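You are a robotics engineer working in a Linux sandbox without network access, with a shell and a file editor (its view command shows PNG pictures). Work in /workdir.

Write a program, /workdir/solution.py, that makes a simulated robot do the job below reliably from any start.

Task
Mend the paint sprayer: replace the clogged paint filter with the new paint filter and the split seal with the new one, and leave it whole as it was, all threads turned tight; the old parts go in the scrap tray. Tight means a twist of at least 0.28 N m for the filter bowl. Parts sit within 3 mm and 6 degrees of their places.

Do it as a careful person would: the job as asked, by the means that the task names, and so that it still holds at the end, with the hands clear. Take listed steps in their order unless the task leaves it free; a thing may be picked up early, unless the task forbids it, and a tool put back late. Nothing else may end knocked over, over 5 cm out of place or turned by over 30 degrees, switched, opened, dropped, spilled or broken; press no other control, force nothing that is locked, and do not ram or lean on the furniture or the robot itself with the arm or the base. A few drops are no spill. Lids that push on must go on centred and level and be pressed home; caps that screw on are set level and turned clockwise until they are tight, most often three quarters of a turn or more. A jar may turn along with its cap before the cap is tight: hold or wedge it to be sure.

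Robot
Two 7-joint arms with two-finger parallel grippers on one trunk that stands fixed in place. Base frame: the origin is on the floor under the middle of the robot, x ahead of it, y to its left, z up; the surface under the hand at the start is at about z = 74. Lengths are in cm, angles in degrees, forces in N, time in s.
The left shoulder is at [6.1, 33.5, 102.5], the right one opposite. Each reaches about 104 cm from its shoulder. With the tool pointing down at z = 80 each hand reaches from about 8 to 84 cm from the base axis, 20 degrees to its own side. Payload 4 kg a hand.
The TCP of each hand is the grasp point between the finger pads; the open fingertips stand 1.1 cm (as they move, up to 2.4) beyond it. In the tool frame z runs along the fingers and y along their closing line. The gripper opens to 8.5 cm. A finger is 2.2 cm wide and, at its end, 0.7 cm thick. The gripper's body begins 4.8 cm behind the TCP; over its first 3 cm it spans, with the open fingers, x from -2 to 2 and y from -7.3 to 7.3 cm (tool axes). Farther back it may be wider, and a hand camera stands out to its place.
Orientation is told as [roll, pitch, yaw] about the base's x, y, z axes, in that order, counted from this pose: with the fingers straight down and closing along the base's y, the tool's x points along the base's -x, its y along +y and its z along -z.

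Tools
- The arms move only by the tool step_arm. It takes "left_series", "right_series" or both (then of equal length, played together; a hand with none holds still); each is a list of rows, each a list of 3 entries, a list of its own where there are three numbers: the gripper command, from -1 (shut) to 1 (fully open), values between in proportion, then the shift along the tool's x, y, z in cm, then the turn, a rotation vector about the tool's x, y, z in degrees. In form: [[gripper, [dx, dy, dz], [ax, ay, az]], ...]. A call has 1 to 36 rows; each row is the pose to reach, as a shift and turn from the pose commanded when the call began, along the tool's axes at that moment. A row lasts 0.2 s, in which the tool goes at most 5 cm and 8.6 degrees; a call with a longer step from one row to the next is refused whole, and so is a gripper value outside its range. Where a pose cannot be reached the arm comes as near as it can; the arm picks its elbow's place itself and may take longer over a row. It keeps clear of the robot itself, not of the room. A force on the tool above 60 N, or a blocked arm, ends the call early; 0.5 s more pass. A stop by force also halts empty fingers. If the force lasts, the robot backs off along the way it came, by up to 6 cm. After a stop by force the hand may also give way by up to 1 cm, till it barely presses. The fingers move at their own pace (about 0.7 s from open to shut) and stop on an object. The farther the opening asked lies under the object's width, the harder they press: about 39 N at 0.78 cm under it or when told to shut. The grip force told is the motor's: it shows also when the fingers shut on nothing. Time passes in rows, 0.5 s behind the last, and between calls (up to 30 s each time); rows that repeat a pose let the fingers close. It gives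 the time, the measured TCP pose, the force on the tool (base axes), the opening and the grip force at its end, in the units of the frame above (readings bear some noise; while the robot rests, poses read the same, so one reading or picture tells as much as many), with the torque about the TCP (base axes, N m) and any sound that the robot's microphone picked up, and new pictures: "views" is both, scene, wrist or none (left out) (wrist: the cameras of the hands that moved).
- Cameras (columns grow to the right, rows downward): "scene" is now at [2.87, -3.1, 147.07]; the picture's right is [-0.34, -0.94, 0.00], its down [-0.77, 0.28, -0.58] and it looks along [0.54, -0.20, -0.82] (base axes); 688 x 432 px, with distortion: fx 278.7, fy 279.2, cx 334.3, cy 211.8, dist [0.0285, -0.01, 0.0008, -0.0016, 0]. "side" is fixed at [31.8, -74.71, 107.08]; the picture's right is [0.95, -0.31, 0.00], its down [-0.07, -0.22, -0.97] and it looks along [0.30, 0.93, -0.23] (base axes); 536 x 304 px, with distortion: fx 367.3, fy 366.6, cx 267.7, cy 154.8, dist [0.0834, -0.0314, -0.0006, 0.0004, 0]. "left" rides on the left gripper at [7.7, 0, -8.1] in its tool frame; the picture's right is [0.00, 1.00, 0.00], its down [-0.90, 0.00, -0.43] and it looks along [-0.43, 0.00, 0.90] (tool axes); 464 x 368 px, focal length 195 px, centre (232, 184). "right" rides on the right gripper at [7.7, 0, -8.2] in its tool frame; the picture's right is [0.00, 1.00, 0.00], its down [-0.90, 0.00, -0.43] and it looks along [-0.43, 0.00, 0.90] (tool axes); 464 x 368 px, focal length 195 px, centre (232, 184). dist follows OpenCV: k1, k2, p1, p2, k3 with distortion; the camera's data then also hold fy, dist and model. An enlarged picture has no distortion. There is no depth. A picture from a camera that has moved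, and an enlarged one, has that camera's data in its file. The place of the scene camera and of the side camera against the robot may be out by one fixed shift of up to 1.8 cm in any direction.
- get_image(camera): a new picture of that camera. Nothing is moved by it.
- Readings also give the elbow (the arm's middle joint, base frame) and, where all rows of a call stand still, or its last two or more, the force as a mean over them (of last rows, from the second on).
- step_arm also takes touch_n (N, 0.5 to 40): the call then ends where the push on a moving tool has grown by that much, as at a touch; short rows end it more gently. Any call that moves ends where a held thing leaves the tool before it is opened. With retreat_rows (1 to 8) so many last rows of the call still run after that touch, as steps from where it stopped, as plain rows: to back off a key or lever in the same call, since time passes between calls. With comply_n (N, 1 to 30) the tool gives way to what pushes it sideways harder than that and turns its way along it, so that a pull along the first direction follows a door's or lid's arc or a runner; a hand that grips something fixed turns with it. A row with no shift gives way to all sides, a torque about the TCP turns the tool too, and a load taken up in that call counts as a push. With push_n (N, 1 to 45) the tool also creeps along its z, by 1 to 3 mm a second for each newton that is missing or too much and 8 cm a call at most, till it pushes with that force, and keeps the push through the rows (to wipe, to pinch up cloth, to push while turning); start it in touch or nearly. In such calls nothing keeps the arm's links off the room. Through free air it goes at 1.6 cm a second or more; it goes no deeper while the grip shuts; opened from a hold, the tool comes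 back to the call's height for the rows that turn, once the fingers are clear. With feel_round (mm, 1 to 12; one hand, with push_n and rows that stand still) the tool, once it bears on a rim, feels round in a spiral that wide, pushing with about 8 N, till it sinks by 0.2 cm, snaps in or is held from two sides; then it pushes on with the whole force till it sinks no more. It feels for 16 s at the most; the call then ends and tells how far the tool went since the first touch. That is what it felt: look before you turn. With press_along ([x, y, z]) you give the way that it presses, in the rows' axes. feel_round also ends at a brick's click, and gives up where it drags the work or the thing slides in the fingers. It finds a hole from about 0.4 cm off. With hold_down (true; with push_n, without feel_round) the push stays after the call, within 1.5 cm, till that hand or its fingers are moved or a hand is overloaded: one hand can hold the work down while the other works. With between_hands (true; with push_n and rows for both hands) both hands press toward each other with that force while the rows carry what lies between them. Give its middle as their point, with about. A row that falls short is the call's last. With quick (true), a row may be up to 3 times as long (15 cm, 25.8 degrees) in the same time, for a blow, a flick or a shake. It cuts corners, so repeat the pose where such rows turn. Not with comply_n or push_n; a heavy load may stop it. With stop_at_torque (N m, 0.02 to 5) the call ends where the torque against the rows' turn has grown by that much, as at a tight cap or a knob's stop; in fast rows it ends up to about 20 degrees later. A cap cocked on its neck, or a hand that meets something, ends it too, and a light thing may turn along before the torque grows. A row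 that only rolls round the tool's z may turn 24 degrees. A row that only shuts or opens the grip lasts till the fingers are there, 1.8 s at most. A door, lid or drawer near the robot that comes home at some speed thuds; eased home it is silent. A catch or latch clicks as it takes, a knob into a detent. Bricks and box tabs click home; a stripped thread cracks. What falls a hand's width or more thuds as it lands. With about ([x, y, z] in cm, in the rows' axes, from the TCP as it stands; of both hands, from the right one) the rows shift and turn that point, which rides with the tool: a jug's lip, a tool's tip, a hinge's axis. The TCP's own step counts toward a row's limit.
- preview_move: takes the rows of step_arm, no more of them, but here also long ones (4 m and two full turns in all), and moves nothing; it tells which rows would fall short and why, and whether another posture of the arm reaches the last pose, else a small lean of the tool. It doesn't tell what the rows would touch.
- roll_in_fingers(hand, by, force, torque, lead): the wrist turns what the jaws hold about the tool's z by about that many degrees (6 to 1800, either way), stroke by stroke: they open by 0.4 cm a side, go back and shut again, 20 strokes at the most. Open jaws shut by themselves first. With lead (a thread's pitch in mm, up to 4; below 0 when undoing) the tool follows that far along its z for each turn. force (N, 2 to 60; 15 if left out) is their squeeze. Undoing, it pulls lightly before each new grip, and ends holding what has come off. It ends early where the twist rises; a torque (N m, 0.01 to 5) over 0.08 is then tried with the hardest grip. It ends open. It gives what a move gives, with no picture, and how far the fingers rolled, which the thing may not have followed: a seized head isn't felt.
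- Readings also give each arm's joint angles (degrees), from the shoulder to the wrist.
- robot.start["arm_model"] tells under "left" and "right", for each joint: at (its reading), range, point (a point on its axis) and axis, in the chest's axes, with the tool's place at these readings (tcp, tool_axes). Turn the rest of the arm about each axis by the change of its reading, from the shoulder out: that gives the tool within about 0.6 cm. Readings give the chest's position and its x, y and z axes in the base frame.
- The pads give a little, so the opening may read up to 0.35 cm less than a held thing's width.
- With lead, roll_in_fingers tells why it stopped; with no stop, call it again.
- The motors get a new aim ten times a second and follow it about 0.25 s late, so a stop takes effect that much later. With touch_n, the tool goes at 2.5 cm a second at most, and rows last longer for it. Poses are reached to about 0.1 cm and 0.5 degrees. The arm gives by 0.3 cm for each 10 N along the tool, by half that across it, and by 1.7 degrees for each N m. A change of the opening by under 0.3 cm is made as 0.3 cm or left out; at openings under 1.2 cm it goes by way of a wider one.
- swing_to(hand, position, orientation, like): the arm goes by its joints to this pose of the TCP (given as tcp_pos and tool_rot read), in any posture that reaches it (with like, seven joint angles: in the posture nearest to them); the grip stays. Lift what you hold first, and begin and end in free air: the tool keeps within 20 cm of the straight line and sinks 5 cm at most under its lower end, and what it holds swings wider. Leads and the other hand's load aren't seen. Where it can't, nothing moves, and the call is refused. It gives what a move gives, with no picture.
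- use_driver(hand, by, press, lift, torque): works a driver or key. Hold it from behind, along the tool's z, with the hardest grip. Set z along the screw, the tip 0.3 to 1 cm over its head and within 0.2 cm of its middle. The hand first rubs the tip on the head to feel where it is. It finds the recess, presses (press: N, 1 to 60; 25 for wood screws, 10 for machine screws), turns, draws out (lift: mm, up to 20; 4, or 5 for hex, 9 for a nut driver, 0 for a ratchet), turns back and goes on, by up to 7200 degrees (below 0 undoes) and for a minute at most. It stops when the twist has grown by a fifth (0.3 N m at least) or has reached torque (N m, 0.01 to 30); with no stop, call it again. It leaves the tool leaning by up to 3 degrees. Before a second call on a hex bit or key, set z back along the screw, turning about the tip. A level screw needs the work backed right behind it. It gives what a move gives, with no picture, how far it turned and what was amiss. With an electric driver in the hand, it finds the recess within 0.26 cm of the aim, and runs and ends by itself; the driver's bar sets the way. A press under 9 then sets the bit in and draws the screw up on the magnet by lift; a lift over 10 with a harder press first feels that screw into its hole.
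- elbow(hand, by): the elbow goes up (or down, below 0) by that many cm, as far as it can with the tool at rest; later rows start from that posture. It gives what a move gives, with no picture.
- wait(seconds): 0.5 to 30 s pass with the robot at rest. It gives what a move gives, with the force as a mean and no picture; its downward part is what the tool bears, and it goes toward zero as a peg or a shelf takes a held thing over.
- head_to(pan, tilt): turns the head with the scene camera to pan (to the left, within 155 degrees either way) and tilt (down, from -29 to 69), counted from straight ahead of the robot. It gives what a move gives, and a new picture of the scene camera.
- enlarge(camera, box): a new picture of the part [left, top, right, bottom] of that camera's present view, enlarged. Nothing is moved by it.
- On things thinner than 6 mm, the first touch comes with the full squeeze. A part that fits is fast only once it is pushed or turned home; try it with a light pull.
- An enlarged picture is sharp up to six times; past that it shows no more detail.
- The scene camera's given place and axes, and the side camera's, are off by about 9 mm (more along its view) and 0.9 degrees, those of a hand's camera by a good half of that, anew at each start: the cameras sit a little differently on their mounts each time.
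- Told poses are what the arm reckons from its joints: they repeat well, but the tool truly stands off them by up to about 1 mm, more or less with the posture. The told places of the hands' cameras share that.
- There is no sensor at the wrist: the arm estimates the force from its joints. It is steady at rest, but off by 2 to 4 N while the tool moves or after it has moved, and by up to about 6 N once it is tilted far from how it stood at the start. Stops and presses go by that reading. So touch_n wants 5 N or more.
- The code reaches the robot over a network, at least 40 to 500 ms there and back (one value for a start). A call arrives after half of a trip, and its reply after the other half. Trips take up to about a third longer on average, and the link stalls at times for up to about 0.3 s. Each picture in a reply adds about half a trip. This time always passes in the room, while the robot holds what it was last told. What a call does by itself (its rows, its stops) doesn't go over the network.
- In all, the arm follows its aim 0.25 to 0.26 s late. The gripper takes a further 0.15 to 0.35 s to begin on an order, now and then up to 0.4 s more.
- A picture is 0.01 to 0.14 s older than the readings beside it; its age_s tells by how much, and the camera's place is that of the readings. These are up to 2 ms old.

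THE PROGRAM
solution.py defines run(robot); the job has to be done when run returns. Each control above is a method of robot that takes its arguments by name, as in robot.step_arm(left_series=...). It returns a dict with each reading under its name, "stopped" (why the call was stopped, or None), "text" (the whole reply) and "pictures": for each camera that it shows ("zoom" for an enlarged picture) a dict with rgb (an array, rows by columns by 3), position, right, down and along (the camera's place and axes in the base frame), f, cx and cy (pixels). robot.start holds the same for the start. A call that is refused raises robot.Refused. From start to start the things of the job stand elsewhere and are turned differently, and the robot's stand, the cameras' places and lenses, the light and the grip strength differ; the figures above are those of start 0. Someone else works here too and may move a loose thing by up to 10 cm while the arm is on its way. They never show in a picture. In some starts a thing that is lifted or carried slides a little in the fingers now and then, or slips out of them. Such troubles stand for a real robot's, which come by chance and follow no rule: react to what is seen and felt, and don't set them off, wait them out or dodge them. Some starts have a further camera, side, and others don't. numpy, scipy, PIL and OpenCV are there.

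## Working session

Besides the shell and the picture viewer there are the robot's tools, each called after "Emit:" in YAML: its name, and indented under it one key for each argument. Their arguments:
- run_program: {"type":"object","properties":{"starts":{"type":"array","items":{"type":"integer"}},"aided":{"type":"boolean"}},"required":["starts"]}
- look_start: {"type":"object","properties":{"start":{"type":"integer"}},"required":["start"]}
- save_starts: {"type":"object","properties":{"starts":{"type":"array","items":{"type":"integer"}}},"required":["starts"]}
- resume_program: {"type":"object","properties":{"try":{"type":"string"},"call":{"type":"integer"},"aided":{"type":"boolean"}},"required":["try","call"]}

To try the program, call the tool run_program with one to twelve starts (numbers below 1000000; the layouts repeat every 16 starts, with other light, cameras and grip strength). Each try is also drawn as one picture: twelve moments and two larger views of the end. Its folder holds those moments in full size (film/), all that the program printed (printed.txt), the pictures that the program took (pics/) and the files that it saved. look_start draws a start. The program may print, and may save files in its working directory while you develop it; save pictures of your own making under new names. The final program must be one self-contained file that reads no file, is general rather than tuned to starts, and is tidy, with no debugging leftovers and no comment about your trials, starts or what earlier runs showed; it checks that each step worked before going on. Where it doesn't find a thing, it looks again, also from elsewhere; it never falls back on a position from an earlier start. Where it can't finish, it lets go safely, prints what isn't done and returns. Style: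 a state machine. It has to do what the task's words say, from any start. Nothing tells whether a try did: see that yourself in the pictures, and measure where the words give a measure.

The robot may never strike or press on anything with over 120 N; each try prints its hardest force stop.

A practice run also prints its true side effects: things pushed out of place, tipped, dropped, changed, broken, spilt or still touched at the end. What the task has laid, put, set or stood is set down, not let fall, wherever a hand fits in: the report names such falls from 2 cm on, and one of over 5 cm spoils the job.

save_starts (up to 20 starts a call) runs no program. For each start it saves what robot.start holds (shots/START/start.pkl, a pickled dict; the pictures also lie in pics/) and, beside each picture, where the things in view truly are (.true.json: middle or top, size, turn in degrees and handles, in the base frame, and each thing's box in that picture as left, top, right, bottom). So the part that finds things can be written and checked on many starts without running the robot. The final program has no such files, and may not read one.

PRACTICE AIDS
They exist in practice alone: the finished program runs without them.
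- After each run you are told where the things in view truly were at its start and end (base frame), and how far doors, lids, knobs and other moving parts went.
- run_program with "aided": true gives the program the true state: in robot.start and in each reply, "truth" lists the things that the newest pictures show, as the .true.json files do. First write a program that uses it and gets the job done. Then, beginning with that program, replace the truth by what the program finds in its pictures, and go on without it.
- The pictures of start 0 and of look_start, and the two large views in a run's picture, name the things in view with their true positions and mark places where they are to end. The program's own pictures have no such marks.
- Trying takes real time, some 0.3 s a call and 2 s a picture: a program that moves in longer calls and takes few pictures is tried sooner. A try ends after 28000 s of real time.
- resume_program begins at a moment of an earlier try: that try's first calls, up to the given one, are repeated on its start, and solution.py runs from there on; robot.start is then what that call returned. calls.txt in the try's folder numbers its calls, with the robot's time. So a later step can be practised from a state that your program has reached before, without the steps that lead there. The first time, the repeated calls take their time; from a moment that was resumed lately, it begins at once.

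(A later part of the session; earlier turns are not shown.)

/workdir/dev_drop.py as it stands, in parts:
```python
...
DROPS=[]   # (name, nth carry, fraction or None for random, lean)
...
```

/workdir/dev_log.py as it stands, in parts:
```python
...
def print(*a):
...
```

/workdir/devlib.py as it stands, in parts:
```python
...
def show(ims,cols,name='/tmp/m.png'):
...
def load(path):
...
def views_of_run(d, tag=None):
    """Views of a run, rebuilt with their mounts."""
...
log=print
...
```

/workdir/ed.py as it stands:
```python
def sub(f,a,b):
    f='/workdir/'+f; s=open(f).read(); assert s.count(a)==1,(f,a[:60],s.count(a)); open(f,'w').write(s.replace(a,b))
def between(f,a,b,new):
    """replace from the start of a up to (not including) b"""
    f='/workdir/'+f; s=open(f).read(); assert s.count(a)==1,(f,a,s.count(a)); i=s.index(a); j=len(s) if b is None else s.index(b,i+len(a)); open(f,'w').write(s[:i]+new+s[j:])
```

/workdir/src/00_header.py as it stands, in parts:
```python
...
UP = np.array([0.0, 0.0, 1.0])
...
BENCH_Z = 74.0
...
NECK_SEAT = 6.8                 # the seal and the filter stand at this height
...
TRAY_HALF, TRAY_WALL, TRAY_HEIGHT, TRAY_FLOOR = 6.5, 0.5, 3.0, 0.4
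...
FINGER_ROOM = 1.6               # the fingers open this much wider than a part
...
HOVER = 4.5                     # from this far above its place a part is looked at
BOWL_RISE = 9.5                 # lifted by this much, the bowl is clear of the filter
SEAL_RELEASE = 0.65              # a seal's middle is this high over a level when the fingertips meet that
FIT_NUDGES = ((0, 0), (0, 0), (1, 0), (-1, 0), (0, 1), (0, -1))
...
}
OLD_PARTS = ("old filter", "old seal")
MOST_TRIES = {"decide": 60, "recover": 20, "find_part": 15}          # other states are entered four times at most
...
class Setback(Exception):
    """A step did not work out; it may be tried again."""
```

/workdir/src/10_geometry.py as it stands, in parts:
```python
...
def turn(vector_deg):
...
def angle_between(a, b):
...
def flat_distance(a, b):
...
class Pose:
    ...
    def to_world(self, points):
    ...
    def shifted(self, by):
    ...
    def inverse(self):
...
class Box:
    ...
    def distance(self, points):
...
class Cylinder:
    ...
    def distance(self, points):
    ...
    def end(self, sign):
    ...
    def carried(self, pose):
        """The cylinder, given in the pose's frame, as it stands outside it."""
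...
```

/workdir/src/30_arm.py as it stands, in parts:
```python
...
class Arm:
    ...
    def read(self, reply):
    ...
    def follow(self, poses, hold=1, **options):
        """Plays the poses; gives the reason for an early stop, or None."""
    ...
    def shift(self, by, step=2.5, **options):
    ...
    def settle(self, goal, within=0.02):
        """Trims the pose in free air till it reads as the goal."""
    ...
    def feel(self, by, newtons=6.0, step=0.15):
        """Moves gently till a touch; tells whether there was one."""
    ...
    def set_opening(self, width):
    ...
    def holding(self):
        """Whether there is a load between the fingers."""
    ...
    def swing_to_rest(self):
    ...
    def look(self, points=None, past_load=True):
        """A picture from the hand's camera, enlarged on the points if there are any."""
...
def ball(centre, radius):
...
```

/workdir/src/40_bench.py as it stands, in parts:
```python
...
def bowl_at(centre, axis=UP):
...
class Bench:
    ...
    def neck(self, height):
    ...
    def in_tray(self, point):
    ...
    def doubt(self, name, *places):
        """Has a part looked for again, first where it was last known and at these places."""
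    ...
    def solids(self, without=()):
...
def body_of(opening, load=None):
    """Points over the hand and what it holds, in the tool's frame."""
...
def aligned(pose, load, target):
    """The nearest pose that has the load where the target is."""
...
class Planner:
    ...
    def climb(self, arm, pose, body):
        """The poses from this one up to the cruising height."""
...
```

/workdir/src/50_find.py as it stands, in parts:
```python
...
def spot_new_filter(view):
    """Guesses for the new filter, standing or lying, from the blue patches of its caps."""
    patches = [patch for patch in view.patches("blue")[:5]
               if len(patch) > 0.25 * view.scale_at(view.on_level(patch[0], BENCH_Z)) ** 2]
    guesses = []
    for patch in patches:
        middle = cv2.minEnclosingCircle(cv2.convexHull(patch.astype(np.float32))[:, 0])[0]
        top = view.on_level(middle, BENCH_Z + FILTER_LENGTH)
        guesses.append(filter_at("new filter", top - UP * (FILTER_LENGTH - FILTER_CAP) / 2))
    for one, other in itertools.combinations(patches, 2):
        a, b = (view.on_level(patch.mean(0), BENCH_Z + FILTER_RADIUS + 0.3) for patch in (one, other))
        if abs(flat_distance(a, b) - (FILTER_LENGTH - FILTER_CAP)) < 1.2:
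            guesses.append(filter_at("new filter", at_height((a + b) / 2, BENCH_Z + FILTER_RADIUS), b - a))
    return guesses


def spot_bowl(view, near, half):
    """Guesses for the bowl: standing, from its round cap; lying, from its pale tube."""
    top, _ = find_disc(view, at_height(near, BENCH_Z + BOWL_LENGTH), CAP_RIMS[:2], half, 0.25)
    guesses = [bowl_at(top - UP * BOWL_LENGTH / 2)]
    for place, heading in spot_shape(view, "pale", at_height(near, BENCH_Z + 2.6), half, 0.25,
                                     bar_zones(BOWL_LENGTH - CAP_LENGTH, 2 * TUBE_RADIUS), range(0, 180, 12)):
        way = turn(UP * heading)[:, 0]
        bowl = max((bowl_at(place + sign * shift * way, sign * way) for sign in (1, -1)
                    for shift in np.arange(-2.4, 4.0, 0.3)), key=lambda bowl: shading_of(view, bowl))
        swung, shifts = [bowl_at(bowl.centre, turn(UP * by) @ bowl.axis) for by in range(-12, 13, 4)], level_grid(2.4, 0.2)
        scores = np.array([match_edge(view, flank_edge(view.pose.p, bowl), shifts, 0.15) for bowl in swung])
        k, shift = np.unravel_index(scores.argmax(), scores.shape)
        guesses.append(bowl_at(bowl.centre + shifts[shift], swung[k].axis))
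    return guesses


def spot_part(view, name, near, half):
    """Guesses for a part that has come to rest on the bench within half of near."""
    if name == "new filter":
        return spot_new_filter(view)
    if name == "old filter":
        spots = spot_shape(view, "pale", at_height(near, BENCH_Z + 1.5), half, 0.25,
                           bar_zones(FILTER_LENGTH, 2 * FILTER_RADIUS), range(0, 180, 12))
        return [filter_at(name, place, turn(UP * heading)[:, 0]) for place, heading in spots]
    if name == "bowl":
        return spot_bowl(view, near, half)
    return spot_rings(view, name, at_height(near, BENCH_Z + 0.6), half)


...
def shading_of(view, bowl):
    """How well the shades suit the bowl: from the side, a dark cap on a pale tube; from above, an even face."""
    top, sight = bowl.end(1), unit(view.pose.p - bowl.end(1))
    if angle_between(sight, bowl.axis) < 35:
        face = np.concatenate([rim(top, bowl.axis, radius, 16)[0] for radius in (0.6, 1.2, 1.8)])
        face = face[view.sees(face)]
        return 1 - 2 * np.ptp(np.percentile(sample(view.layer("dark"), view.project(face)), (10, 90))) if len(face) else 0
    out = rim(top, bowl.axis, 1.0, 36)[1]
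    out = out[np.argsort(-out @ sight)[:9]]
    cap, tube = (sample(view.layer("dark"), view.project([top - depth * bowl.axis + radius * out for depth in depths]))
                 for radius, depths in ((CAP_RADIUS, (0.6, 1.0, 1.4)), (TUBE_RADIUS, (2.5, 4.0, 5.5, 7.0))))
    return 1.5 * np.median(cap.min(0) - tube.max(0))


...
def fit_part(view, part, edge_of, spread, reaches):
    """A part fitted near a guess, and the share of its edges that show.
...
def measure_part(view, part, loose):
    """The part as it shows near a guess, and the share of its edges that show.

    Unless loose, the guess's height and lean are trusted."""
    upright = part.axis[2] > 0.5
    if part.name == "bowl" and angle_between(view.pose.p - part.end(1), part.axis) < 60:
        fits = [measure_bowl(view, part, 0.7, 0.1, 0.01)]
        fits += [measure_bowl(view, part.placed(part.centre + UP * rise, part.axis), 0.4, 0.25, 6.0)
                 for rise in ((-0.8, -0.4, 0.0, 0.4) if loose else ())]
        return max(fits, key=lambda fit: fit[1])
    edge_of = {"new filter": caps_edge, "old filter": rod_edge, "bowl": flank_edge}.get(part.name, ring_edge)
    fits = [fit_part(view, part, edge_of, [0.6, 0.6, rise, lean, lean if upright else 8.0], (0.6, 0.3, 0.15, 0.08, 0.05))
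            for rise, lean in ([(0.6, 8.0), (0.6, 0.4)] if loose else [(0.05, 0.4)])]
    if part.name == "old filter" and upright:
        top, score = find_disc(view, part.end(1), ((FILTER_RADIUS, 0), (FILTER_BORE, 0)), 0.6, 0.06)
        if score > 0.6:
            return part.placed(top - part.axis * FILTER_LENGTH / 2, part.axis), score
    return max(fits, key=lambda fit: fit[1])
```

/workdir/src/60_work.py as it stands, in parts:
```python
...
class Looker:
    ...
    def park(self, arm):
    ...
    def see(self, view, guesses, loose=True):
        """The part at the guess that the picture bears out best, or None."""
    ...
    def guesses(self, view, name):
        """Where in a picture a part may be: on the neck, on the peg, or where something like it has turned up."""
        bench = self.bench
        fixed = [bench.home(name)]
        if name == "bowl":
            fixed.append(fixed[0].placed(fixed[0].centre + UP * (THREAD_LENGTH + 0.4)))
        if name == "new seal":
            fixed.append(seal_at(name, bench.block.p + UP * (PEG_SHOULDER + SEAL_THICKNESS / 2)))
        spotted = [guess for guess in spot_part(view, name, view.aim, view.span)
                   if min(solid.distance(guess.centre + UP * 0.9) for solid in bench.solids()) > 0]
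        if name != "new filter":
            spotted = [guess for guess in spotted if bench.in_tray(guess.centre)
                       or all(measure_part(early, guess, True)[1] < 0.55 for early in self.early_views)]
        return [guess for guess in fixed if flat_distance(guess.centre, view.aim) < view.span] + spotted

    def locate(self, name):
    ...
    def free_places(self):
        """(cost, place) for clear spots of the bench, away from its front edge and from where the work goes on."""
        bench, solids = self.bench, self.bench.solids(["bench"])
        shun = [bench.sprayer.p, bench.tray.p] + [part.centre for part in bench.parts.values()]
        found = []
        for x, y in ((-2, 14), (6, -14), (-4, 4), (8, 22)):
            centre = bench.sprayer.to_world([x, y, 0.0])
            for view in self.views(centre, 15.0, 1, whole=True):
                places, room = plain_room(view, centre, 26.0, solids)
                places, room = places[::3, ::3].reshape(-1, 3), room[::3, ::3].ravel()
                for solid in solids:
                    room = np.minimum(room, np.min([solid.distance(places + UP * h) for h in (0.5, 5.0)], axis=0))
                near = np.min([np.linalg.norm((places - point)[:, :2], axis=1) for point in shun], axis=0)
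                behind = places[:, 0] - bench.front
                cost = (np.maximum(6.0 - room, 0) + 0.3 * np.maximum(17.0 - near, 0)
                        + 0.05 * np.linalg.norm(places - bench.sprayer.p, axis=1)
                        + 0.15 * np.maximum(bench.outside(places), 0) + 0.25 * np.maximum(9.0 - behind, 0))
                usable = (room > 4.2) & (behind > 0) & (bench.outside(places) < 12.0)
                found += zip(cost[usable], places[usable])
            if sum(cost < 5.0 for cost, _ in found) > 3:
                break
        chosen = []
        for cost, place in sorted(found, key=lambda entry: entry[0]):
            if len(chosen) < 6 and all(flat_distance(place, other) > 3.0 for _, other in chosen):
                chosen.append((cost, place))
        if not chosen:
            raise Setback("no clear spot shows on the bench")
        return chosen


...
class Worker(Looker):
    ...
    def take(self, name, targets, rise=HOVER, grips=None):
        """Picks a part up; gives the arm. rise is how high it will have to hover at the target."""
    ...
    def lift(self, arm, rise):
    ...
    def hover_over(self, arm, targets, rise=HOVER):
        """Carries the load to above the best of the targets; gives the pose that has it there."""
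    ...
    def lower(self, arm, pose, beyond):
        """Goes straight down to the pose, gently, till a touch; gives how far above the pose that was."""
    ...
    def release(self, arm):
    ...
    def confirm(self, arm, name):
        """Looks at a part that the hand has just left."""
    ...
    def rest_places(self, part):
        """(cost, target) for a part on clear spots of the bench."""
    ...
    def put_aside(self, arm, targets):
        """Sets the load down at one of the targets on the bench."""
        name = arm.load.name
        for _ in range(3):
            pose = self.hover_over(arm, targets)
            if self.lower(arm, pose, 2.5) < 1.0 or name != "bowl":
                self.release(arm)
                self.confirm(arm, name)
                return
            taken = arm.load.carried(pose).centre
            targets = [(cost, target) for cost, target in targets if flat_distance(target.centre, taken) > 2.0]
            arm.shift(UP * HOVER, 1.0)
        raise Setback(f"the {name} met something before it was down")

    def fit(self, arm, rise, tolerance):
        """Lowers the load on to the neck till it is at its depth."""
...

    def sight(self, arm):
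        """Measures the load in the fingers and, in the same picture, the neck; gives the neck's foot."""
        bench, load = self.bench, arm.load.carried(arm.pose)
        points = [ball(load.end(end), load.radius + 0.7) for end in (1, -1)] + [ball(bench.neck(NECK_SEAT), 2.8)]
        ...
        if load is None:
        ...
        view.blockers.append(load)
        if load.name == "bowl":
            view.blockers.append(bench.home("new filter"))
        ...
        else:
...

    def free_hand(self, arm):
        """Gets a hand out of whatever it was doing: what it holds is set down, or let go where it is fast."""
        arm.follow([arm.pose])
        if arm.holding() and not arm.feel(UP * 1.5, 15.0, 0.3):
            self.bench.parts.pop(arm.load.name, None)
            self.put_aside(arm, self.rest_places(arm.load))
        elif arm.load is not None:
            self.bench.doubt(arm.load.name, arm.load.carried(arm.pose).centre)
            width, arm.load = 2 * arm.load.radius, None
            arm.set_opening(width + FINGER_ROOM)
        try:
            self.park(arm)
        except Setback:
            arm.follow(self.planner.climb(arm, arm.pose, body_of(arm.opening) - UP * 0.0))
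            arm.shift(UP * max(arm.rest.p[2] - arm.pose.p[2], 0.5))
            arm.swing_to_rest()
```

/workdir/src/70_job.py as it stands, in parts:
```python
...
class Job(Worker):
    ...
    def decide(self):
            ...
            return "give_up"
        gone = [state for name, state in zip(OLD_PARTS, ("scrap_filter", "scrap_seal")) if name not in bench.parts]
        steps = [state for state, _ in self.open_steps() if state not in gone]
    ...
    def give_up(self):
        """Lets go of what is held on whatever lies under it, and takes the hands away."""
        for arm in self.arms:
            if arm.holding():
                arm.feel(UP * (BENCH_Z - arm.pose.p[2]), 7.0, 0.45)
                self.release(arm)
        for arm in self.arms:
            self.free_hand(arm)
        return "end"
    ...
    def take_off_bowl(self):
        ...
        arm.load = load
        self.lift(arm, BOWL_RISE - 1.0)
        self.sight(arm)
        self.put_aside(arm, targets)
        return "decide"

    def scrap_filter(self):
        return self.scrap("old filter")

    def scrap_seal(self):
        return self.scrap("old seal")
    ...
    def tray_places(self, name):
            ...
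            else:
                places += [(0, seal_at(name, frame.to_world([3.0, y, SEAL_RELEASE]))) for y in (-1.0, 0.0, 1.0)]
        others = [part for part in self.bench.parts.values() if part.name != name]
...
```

View /tmp/m.png

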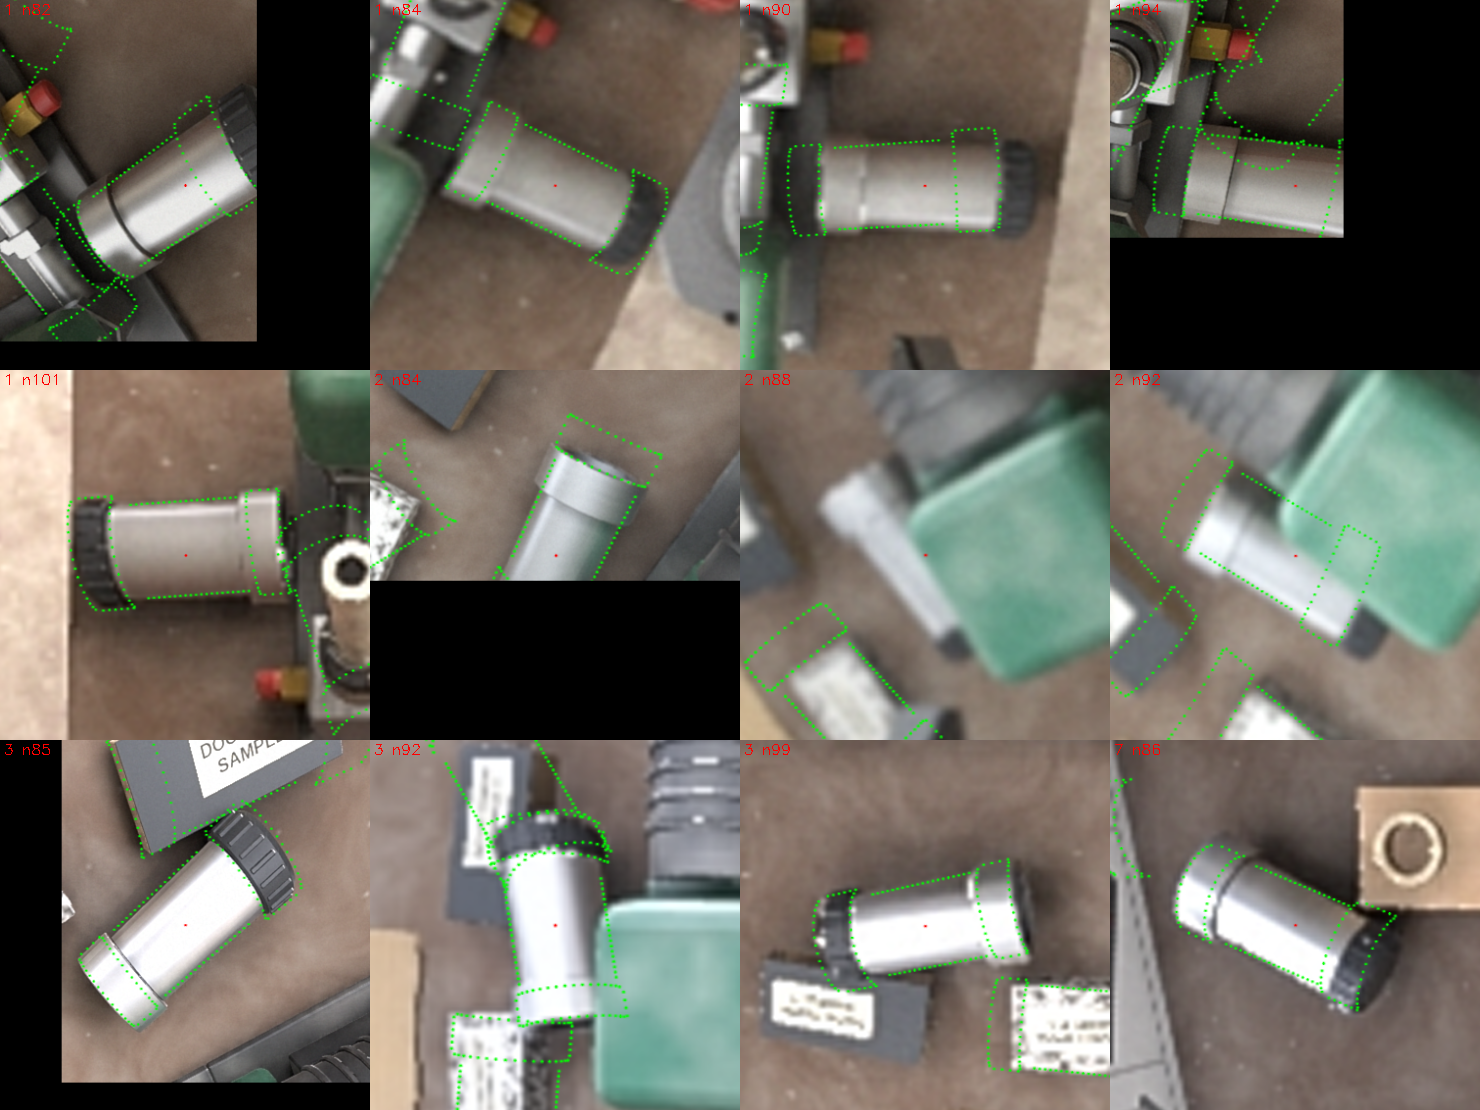

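```bash
cd /workdir && python - <<'EOF'
from ed import *
between('src/50_find.py','''        way = turn(UP * heading)[:, 0]
        bowl = max(''','''def spot_part''','''        for way in (turn(UP * heading)[:, 0], -turn(UP * heading)[:, 0]):
            guesses.append(max((bowl_at(place + shift * way, way) for shift in np.arange(-2.4, 4.0, 0.3)),
                               key=lambda bowl: shading_of(view, bowl)))
    return [bowl for bowl in guesses if shading_of(view, bowl) > 0.4]


''')
sub('src/50_find.py','''    edge_of = {"new filter": caps_edge, "old filter": rod_edge, "bowl": flank_edge}.get(part.name, ring_edge)
''','''    edge_of = {"new filter": caps_edge, "old filter": rod_edge, "bowl": flank_edge}.get(part.name, ring_edge)
    if part.name == "bowl" and loose:
        part, _ = fit_part(view, part, edge_of, [1.0, 1.0, 0.05, 0.4, 10.0], (1.2, 0.8))
''')
EOF
time python t21.py | cut -c1-170
```

```text
0 80 Z good (L 0.41 -0.13 d1.9 t-1) (L 0.77 1.18 d0.4 t-1) bad 
0 82 Z good (L 0.46 -0.09 d1.8 t-1) (L 0.83 1.18 d0.3 t-1) bad 
0 84 W good (L 0.53 0.11 d1.9 t-1) (L 0.78 1.18 d0.8 t-1) bad (L 0.51 0.76 d9.7 t-1) (L 0.51 0.66 d23.0 t-1)
0 86 W good (L 0.59 0.52 d1.7 t-1) (L 0.86 1.13 d0.1 t-1) bad (L 0.48 0.61 d28.8 t6)
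0 88 W good (L 0.53 0.33 d1.9 t-0) (L 0.74 1.05 d0.4 t-4) bad (L 0.40 1.45 d30.8 t6)
0 90 Z good (L 0.69 1.12 d0.5 t-0) bad 
0 92 Z good (L 0.87 1.06 d0.3 t-1) bad 
0 97 W good (L 0.61 0.54 d2.1 t-5) (L 0.88 1.13 d0.3 t-1) bad 
0 99 W good (L 0.80 1.28 d0.2 t1) bad (L 0.58 0.79 d2.2 t-8) (L 0.48 0.83 d6.6 t-1) (L 0.48 0.95 d28.5 t6)
1 80 Z good (L 0.85 1.15 d0.2 t-1) bad (L 0.54 1.16 d2.3 t-3)
1 82 Z good (L 0.50 1.23 d1.8 t-1) (L 0.89 1.25 d0.2 t-1) bad 
1 84 W good (L 0.56 1.35 d1.9 t-1) (L 0.86 1.08 d0.3 t-0) bad (L 0.46 0.44 d12.5 t-1) (L 0.64 0.49 d16.4 t3)
1 90 W good (L 0.67 1.18 d1.8 t-1) (L 0.84 1.14 d0.1 t-1) bad (L 0.71 0.42 d11.3 t-1) (L 0.49 0.60 d15.0 t5)
1 92 W good  bad (L 0.51 0.70 d26.6 t-3)
1 94 Z good (L 0.54 0.63 d1.8 t-1) bad (L 0.47 0.72 d11.2 t-3)
1 98 W good (L 0.56 1.02 d2.1 t-9) (L 0.85 1.13 d0.3 t1) bad 
1 101 W good (L 0.63 1.21 d2.2 t-7) (L 0.87 1.14 d0.4 t-1) bad (L 0.44 0.86 d25.9 t-1)
1 106 W good (L 0.79 1.06 d0.3 t4) bad 
2 84 Z good (L 0.54 -0.02 d1.7 t-3) bad 
2 86 Z good (L 0.46 0.26 d2.1 t-11) (L 0.72 1.11 d0.6 t-2) bad 
2 88 W good  bad (L 0.45 0.49 d23.6 t2) (L 0.51 0.46 d11.8 t-1) (L 0.59 0.78 d12.7 t-1)
2 90 W good  bad (L 0.49 0.57 d13.4 t-1)
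2 92 W good (L 0.41 0.41 d1.6 t-1) (L 0.50 0.26 d1.0 t2) bad (L 0.60 0.42 d11.5 t0) (L 0.60 0.56 d12.7 t-1)
2 98 W good (L 0.40 0.48 d1.8 t-1) (L 0.51 0.92 d0.6 t1) bad (S 0.61 0.76 d9.9 t-79) (L 0.66 0.56 d12.0 t-2)
2 105 W good  bad 
2 116 W good (L 0.42 0.59 d1.8 t-4) (L 0.77 1.02 d0.2 t-0) bad (S 0.60 0.72 d10.9 t-81) (L 0.54 0.62 d12.0 t2) (L 0.58 0.49 d12.9 t-7) (L 0.56 0.75 d12.6 t-0)
3 83 Z good (L 0.82 1.09 d0.3 t-3) (L 0.57 0.13 d2.0 t-1) bad (L 0.51 0.68 d8.8 t-1) (L 0.56 0.47 d9.3 t0)
3 85 Z good (L 0.66 0.97 d0.9 t-1) bad 
3 92 W good (L 0.52 0.43 d0.5 t-1) (L 0.49 1.21 d2.1 t-3) bad (L 0.45 0.47 d10.2 t1)
3 99 W good (L 0.69 1.00 d0.3 t2) (L 0.56 1.28 d2.0 t-1) bad (S 0.52 0.66 d8.3 t-84) (L 0.65 0.62 d10.3 t-1)
3 111 W good (L 0.68 1.08 d0.6 t-2) (L 0.68 0.75 d1.9 t-1) bad (S 0.50 0.64 d10.1 t-78) (L 0.62 0.56 d9.4 t1) (L 0.63 0.42 d10.9 t-1) (L 0.48 0.55 d7.7 t-1)
5 84 W good (L 0.85 1.01 d1.3 t6) bad (L 0.44 0.91 d18.0 t16)
5 86 W good (L 0.82 0.78 d1.6 t5) bad (L 0.61 0.84 d15.7 t15) (L 0.75 0.52 d26.2 t15)
5 88 W good (L 0.77 1.00 d1.0 t4) bad (L 0.52 0.50 d15.5 t15)
5 97 Z good (L 0.72 0.49 d1.1 t4) bad 
5 102 W good (L 0.90 1.03 d0.8 t2) (L 0.54 0.23 d2.1 t23) bad (L 0.68 0.55 d15.2 t5)
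5 108 W good (L 0.55 0.16 d2.1 t24) bad (L 0.49 0.58 d17.9 t25)
7 82 W good (L 0.79 1.07 d0.3 t-1) (L 0.61 0.79 d1.7 t-1) bad 
7 84 W good (L 0.79 0.85 d0.4 t1) (L 0.65 0.41 d1.9 t-6) bad 
7 86 W good (L 0.84 0.95 d0.4 t1) (L 0.66 0.81 d2.0 t-8) bad 
7 98 W good (L 0.84 0.99 d0.5 t-1) (L 0.62 0.75 d2.0 t-8) bad 
7 100 W good (L 0.79 1.03 d0.5 t1) (L 0.72 0.59 d1.8 t-6) bad 
8 79 Z good (L 0.63 1.25 d0.7 t0) bad 
8 81 Z good (L 0.69 1.13 d0.2 t-1) (L 0.38 0.29 d2.1 t10) bad (L 0.44 0.46 d18.6 t11)
8 83 W good (L 0.75 0.94 d1.2 t11) (L 0.58 2.32 d2.0 t18) bad 
8 97 W good (L 0.82 1.02 d0.6 t6) bad (S 0.62 0.68 d12.9 t-70) (L 0.56 0.60 d14.3 t11) (L 0.63 0.47 d15.9 t11) (L 0.53 0.62 d2.4 t11)
11 77 Z good (S 0.86 0.90 d0.1 t0) bad 
11 79 Z good (S 0.81 0.55 d0.1 t0) bad (L 0.49 0.54 d13.5 t89)
11 81 W good  bad (L 0.59 0.68 d23.5 t90)
11 83 W good  bad (L 0.47 0.59 d12.6 t89)
11 91 W good (S 0.84 0.92 d0.6 t1) bad (L 0.55 0.46 d13.4 t87)
11 105 W good (S 0.72 0.92 d0.2 t0) bad (L 0.64 0.66 d13.9 t90) (L 0.68 0.41 d13.0 t90) (L 0.55 0.55 d22.7 t89)
real	0m54.977s
user	1m39.660s
sys	0m1.041s
```

```bash
cd /workdir && cat > t23.py <<'EOF'
exec(open('devlib.py').read())
import re
for d in sorted(glob.glob('runs/031_start*')):
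    L={}
    for l in open(d+'/log.txt'):
        m=re.match(r'\[\s*(\d+).*?\] see bowl \[(.*?)\] \[(.*?)\] ([\d.]+)',l)
        if m: L[int(m[1])]=(np.array(m[2].split(),float),np.array(m[3].split(),float),float(m[4]))
    out=[]
    for v in views_of_run(d):
        if v.r['n'] in L:
            c,a,sh=L[v.r['n']]; b=bowl_at(c,a)
            out.append(f"{v.r['tag'].split('/')[1][:5]} {sh:.2f}/{shading_of(v,b):.2f}@{angle_between(v.pose.p-b.end(1),b.axis):.0f}")
    print(d[-3:],' '.join(out))
EOF
python t23.py
```

```text
136 reach 0.78/0.68@33 sight 0.80/0.54@44 confi 0.67/0.86@32 reach 0.70/0.77@33 sight 0.82/0.96@46 confi 0.79/0.64@33
137 reach 0.75/0.66@30 sight 0.79/0.38@40 confi 0.76/0.82@29 reach 0.83/0.81@30 sight 0.77/0.91@41 confi 0.75/0.63@29
138 reach 0.83/0.78@33 sight 0.83/0.51@44 confi 0.71/0.82@33 reach 0.76/0.72@33 sight 0.78/1.01@45 confi 0.80/0.65@32
139 reach 0.72/0.82@33 sight 0.81/0.62@45 confi 0.70/0.79@32
140 reach 0.74/0.78@34 sight 0.83/0.26@46 confi 0.71/0.82@33 reach 0.74/0.70@34 sight 0.83/1.07@48 confi 0.80/0.77@35
141 reach 0.73/0.73@33 sight 0.80/0.78@46 views 0.45/-0.09@7 views 0.44/-0.41@15 views 0.59/-1.20@28 views 0.41/-1.14@37 views 0.30/-0.25@32 views 0.43/0.64@30 views 0.46/-0.66@33
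142 reach 0.74/0.66@32 sight 0.83/0.35@44 confi 0.72/0.80@31 reach 0.71/0.71@32 sight 0.83/0.99@45 confi 0.77/0.70@31
143 reach 0.74/0.67@32 sight 0.80/0.33@44 confi 0.73/0.81@32 reach 0.75/0.73@32 sight 0.80/0.98@41 confi 0.75/0.64@29
144 reach 0.76/0.82@31 sight 0.78/0.83@42 confi 0.73/0.78@30 reach 0.74/0.73@31 sight 0.80/0.96@43 confi 0.74/0.77@31
145 reach 0.78/0.85@35 sight 0.79/0.98@46 confi 0.68/0.84@34 reach 0.79/0.66@34 sight 0.81/1.15@47 confi 0.79/0.76@33
146 reach 0.76/0.84@32 sight 0.76/0.67@43 confi 0.75/0.85@31 reach 0.72/0.66@32 sight 0.79/0.93@44 confi 0.79/0.61@32
147 
```

```bash
cd /workdir && python - <<'EOF'
import json,glob
seen={}
for f in glob.glob('shots/100/pics/*.true.json')+glob.glob('shots/2000/pics/*.true.json'):
    j=json.load(open(f))
    for t in j['things']: seen[t['name']]={k:v for k,v in t.items() if k not in('name','box')}
for k,v in seen.items(): print(k,v)
EOF
cat t15.py; cat runs/031_start141/printed.txt | head -20
```

```text
new seal {'centre': [66.5, -7.5, 76.6], 'size': [4.1, 4.1, 0.5], 'yaw': 180.0, 'tilt': 0, 'foot_top_z': [76.4, 76.9]}
new paint filter {'centre': [60.7, -2.3, 77.6], 'size': [2.4, 2.4, 7.2], 'yaw': 95.0, 'tilt': 0, 'foot_top_z': [74.0, 81.2]}
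filter bowl {'centre': [59.0, 5.0, 84.6], 'size': [5.4, 5.4, 10.8], 'yaw': -90.0, 'tilt': 0, 'foot_top_z': [79.2, 90.0]}
scrap tray {'centre': [50.8, -17.5, 75.5], 'size': [13.0, 13.0, 3.0], 'yaw': -93.0, 'tilt': 0, 'foot_top_z': [74.0, 77.0]}
tub of joint compound {'centre': [52.0, -57.0, 93.5], 'size': [14.0, 13.3, 11.0], 'yaw': -76.0, 'tilt': 0, 'foot_top_z': [88.0, 99.0]}
import json,glob,os,sys,numpy as np
for d in sorted(glob.glob(sys.argv[1])):
    if not os.path.exists(d+'/views.jsonl'): continue
    last={}; out=[]
    for l in open(d+'/views.jsonl'):
        r=json.loads(l)
        for k,t in r['truth'].items():
            c=np.array(t['centre'])
            if k in last and np.linalg.norm(c-last[k])>0.4 and k not in('filter bowl','clogged paint filter','split seal') and not (k.startswith('new') and r['n']>110 and any(w in r['tag'] for w in('sight','fit_','put_on'))): out.append((r['n'],k,last[k].tolist(),c.tolist(),r['tag']))
            last[k]=c
    print(d,out)
print(list(last))
take_off_bowl: the left hand was stopped: stopped in row 14 (left hand): the held thing left the tool; the commanded pose is now the measured one
The bowl does not show anywhere.
Not done: the clogged filter is not in the tray; the split seal is not in the tray; the new seal is not fitted; the new filter is not fitted; the bowl is not on; the bowl is not tight.
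```

```bash
cd /workdir && grep -h "HOVER bowl" runs/031_start*/log.txt | awk 'NR%1==0' | grep -v " 85\.4" | cut -c1-110; python - <<'EOF'
exec(open('/workdir/devlib.py').read())
ims=[]
for s in (136,141,142,144):
    vs=views_of_run(f'runs/031_start{s}','free_places')
    ims.append(vs[0].rgb)
    ims.append(cv2.resize(np.array(Image.open(sorted(glob.glob(f'runs/031_start{s}/pics/*scene.png'))[1]).convert('RGB')),None,fx=368/432,fy=368/432))
show(ims[::2][:2]+ims[1::2][:1],3); 
W=np.vstack([np.hstack([ims[0],ims[1][:,:540],ims[2]]),np.hstack([ims[4],ims[5][:,:540],ims[6]])]); cv2.imwrite('/tmp/m.png',W[...,::-1])
EOF
```

```text
[ 67  262.9   8.0] HOVER bowl [69.41 30.25 79.4 ] [ 0. -0.  1.] lean [1. 0.] hd -90 posture [  8.6  69.8 -99.6
[ 69  280.8   8.3] HOVER bowl [69.45  4.91 79.4 ] [ 0. -0.  1.] lean [-0. -1.] hd 105 posture [ 3.2 80.2 47.1 
[ 68  251.8   9.0] HOVER bowl [52.62 29.03 79.4 ] [-0.  0.  1.] lean [1. 1.] hd -90 posture [  24.7   48.6 -10
[ 70  260.2   8.0] HOVER bowl [52.68 33.93 79.4 ] [-0.  0.  1.] lean [0. 0.] hd -90 posture [  25.3   47.6 -10
[ 69  256.5   9.5] HOVER bowl [51.46 24.01 79.4 ] [-0. -0.  1.] lean [-1. -1.] hd -90 posture [  26.    45.7 -
[ 71  264.5   9.1] HOVER bowl [51.38 28.96 79.4 ] [ 0. -0.  1.] lean [1. 1.] hd -90 posture [  25.5   48.1 -10
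[ 73  271.6   9.1] HOVER bowl [57.52 28.83 79.4 ] [-0. -0.  1.] lean [-0. -1.] hd -90 posture [  20.6   51.6 -
[ 67  261.5   9.8] HOVER bowl [51.45 28.98 79.4 ] [-0. -0.  1.] lean [0. 1.] hd -90 posture [  25.6   47.6 -10
[ 70  257.0   9.2] HOVER bowl [52.59 28.88 79.4 ] [-0.  0.  1.] lean [ 0. -0.] hd -90 posture [  25.1   46.9 -
[ 66  266.8   8.9] HOVER bowl [62.27 35.25 79.4 ] [-0.  0.  1.] lean [ 0. -0.] hd -90 posture [ 15.6  59.  -96
```

View /tmp/m.png

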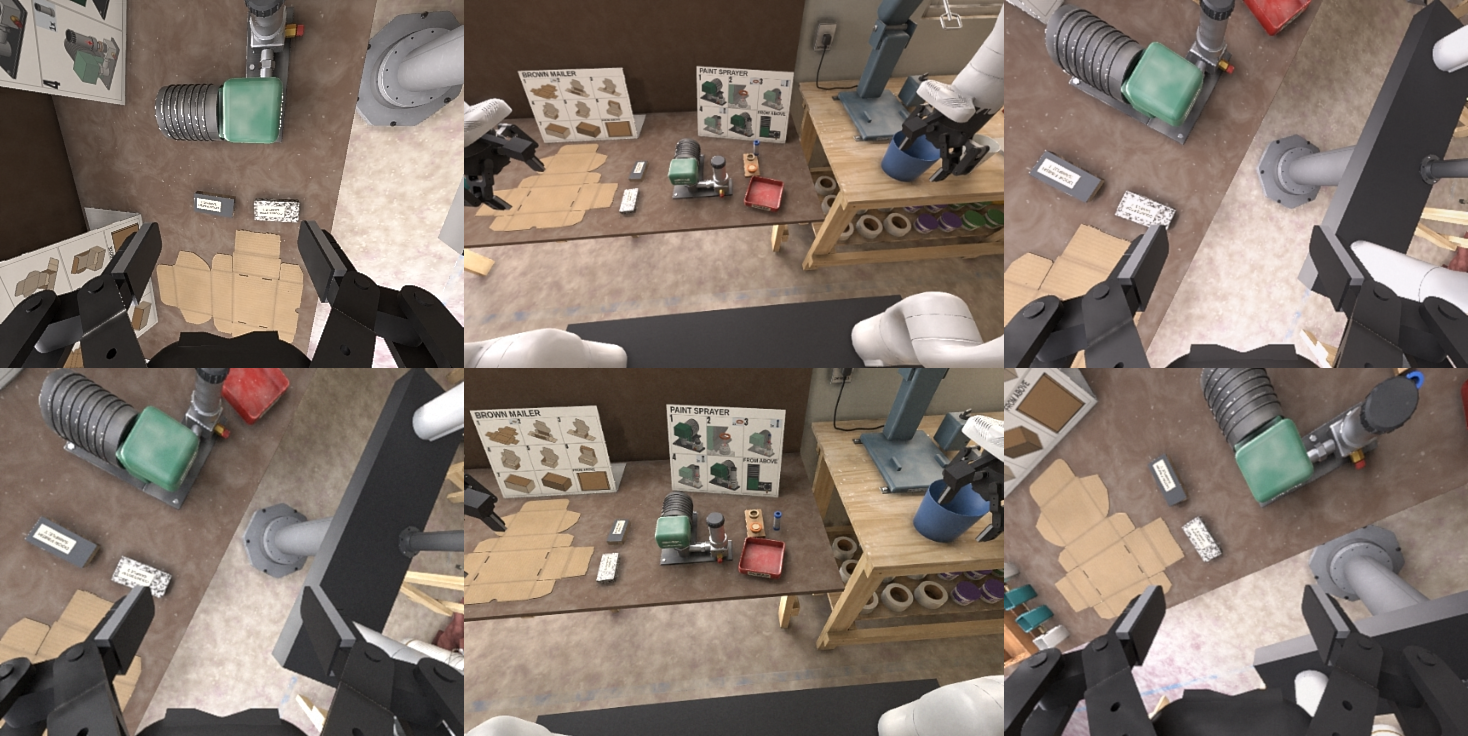

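```bash
cd /workdir && python - <<'EOF'
from ed import *
sub('src/50_find.py','''    return [bowl for bowl in guesses if shading_of(view, bowl) > 0.4]
''','''    return guesses
''')
sub('src/50_find.py','''    if angle_between(sight, bowl.axis) < 35:''','''    if angle_between(sight, bowl.axis) < 50:''')
sub('src/60_work.py','''        spotted = [guess for guess in spot_part(view, name, view.aim, view.span)
                   if min(solid.distance(guess.centre + UP * 0.9) for solid in bench.solids()) > 0]
        if name != "new filter":
            spotted = [guess for guess in spotted if bench.in_tray(guess.centre)
                       or all(measure_part(early, guess, True)[1] < 0.55 for early in self.early_views)]
        return [guess for guess in fixed if flat_distance(guess.centre, view.aim) < view.span] + spotted
''','''        fixed = [guess for guess in fixed if flat_distance(guess.centre, view.aim) < view.span]
        spotted = [guess for guess in spot_part(view, name, view.aim, view.span)
                   if min(solid.distance(guess.centre + UP * 0.9) for solid in bench.solids()) > 0]
        if name == "bowl":
            return [guess for guess in fixed + spotted if shading_of(view, guess) > 0.4
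                    and (guess in fixed or all(shading_of(early, guess) < 0.7 or guess.axis[2] > 0.5
                                               for early in self.early_views))]
        if name != "new filter":
            spotted = [guess for guess in spotted if bench.in_tray(guess.centre)
                       or all(measure_part(early, guess, True)[1] < 0.55 for early in self.early_views)]
        return fixed + spotted
''')
sub('src/60_work.py','''            return [guess for guess in fixed + spotted if shading_of(view, guess) > 0.4
                    and (guess in fixed or all(shading_of(early, guess) < 0.7 or guess.axis[2] > 0.5
                                               for early in self.early_views))]
''','''            return [guess for guess in fixed + spotted if shading_of(view, guess) > 0.4]
''')
sub('src/60_work.py','''0.25 * np.maximum(9.0 - behind, 0))''','''0.2 * np.maximum(22.0 - behind, 0))''')
sub('src/60_work.py','''if sum(cost < 5.0 for cost, _ in found) > 3:''','''if sum(cost < 6.0 for cost, _ in found) > 3:''')
sub('src/60_work.py','''if len(chosen) < 6 and''','''if len(chosen) < 10 and''')
sub('src/00_header.py','''SEAL_RELEASE = 0.65              # a seal's middle is this high over a level when the fingertips meet that''','''SEAL_RELEASE = 1.05             # over the bench, a seal's middle is brought this low before the fingers feel on''')
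sub('src/70_job.py','''frame.to_world([3.0, y, SEAL_RELEASE]))) for y in (-1.0, 0.0, 1.0)]''','''frame.to_world([3.0, y, SEAL_RELEASE - TRAY_FLOOR]))) for y in (-1, 0, 1)]''')
sub('src/00_header.py','''OLD_PARTS = (''','''LYING_BOWL_GRIPS = [(0, 45, 1.2), (0.5, -45, 1.2), (2, 35, 1.2), (2, 55, 1.2), (2.5, -35, 1.2), (2.5, -55, 1.2)]
OLD_PARTS = (''')
sub('src/60_work.py','''            pose = self.hover_over(arm, targets)
            if self.lower(arm, pose, 2.5) < 1.0 or name != "bowl":
                self.release(arm)
                self.confirm(arm, name)
                return
            taken = arm.load.carried(pose).centre
            targets = [(cost, target) for cost, target in targets if flat_distance(target.centre, taken) > 2.0]
''','''            pose = self.hover_over(arm, targets)
            taken = arm.load.carried(pose)
            if self.measure_load(arm) is not None:
                pose = aligned(pose, arm.load, taken)
                arm.settle(pose.shifted(UP * HOVER), 0.1)
            if self.lower(arm, pose, 2.5) < 1.0 or name != "bowl":
                self.release(arm)
                self.confirm(arm, name)
                return
            targets = [(cost, target) for cost, target in targets if flat_distance(target.centre, taken.centre) > 2.0]
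''')
between('src/60_work.py','''    def sight(self, arm):''','''        if load.name == "bowl":''','''    def measure_load(self, arm, *others):
        """Measures how the load sits in the fingers; gives the picture, which covers the other points too, or None."""
        load = arm.load.carried(arm.pose)
        view = arm.look(np.concatenate([*(ball(load.end(end), load.radius + 0.7) for end in (1, -1)), *others]), False)
        load = self.see(view, [arm.load.carried(view.tool)])
        if load is None:
            return None
        arm.load = load.carried(view.tool.inverse())
        view.blockers.append(load)
        return view

    def sight(self, arm):
        """Measures the load in the fingers and, in the same picture, the neck; gives the neck's foot."""
        bench, load = self.bench, arm.load
        view = self.measure_load(arm, ball(bench.neck(NECK_SEAT), 2.8))
        if view is None:
            raise Setback(f"the {load.name} does not show in the fingers")
''')
between('src/60_work.py','''    def free_hand(self, arm):''',None,'''    def free_hand(self, arm):
        """Gets a hand out of whatever it was doing: what it holds is set down, or let go where it is fast."""
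        arm.follow([arm.pose])
        if arm.holding() and not arm.feel(UP * 1.5, 15.0, 0.3):
            self.bench.parts.pop(arm.load.name, None)
            try:
                self.put_aside(arm, self.rest_places(arm.load))
            except Setback:
                self.lower_till_borne(arm)
        self.let_go(arm)
        try:
            self.park(arm)
        except Setback:
            arm.follow(self.planner.climb(arm, arm.pose, body_of(arm.opening)))
            arm.shift(UP * max(arm.rest.p[2] - arm.pose.p[2], 0.5))
            arm.swing_to_rest()

    def lower_till_borne(self, arm):
        if arm.holding():
            arm.feel(UP * (BENCH_Z - arm.pose.p[2]), 7.0, 0.45)

    def let_go(self, arm):
        """Opens the fingers, and has what they were holding looked for again."""
        if arm.load is not None:
            self.bench.doubt(arm.load.name, arm.load.carried(arm.pose).centre)
            width, arm.load = 2 * arm.load.radius, None
            arm.set_opening(width + FINGER_ROOM)
''')
sub('src/70_job.py','''        for arm in self.arms:
            if arm.holding():
                arm.feel(UP * (BENCH_Z - arm.pose.p[2]), 7.0, 0.45)
                self.release(arm)
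        for arm in self.arms:
''','''        for arm in self.arms:
            self.lower_till_borne(arm)
            self.let_go(arm)
        for arm in self.arms:
''')
sub('src/70_job.py','''        self.lift(arm, BOWL_RISE - 1.0)
        self.sight(arm)
        self.put_aside(arm, targets)
        return "decide"
''','''        self.lift(arm, BOWL_RISE - 1.0)
        self.put_aside(arm, targets)
        return "decide"

    def stand_bowl(self):
        targets = self.rest_places(self.bench.parts["bowl"])
        self.put_aside(self.take("bowl", targets, grips=LYING_BOWL_GRIPS), targets)
        return "decide"
''')
sub('src/70_job.py','''        gone = [state''','''        if bench.parts["bowl"].axis[2] < 0.5:
            return "stand_bowl"
        gone = [state''')
EOF
cat > /tmp/x.py <<'EOF'
_run=run
def run(robot):
    DROPS.append(('bowl',1,None,0))
    _run(robot)
EOF
./build.sh dev_drop.py /tmp/x.py
```

```text
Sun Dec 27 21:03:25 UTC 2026
```

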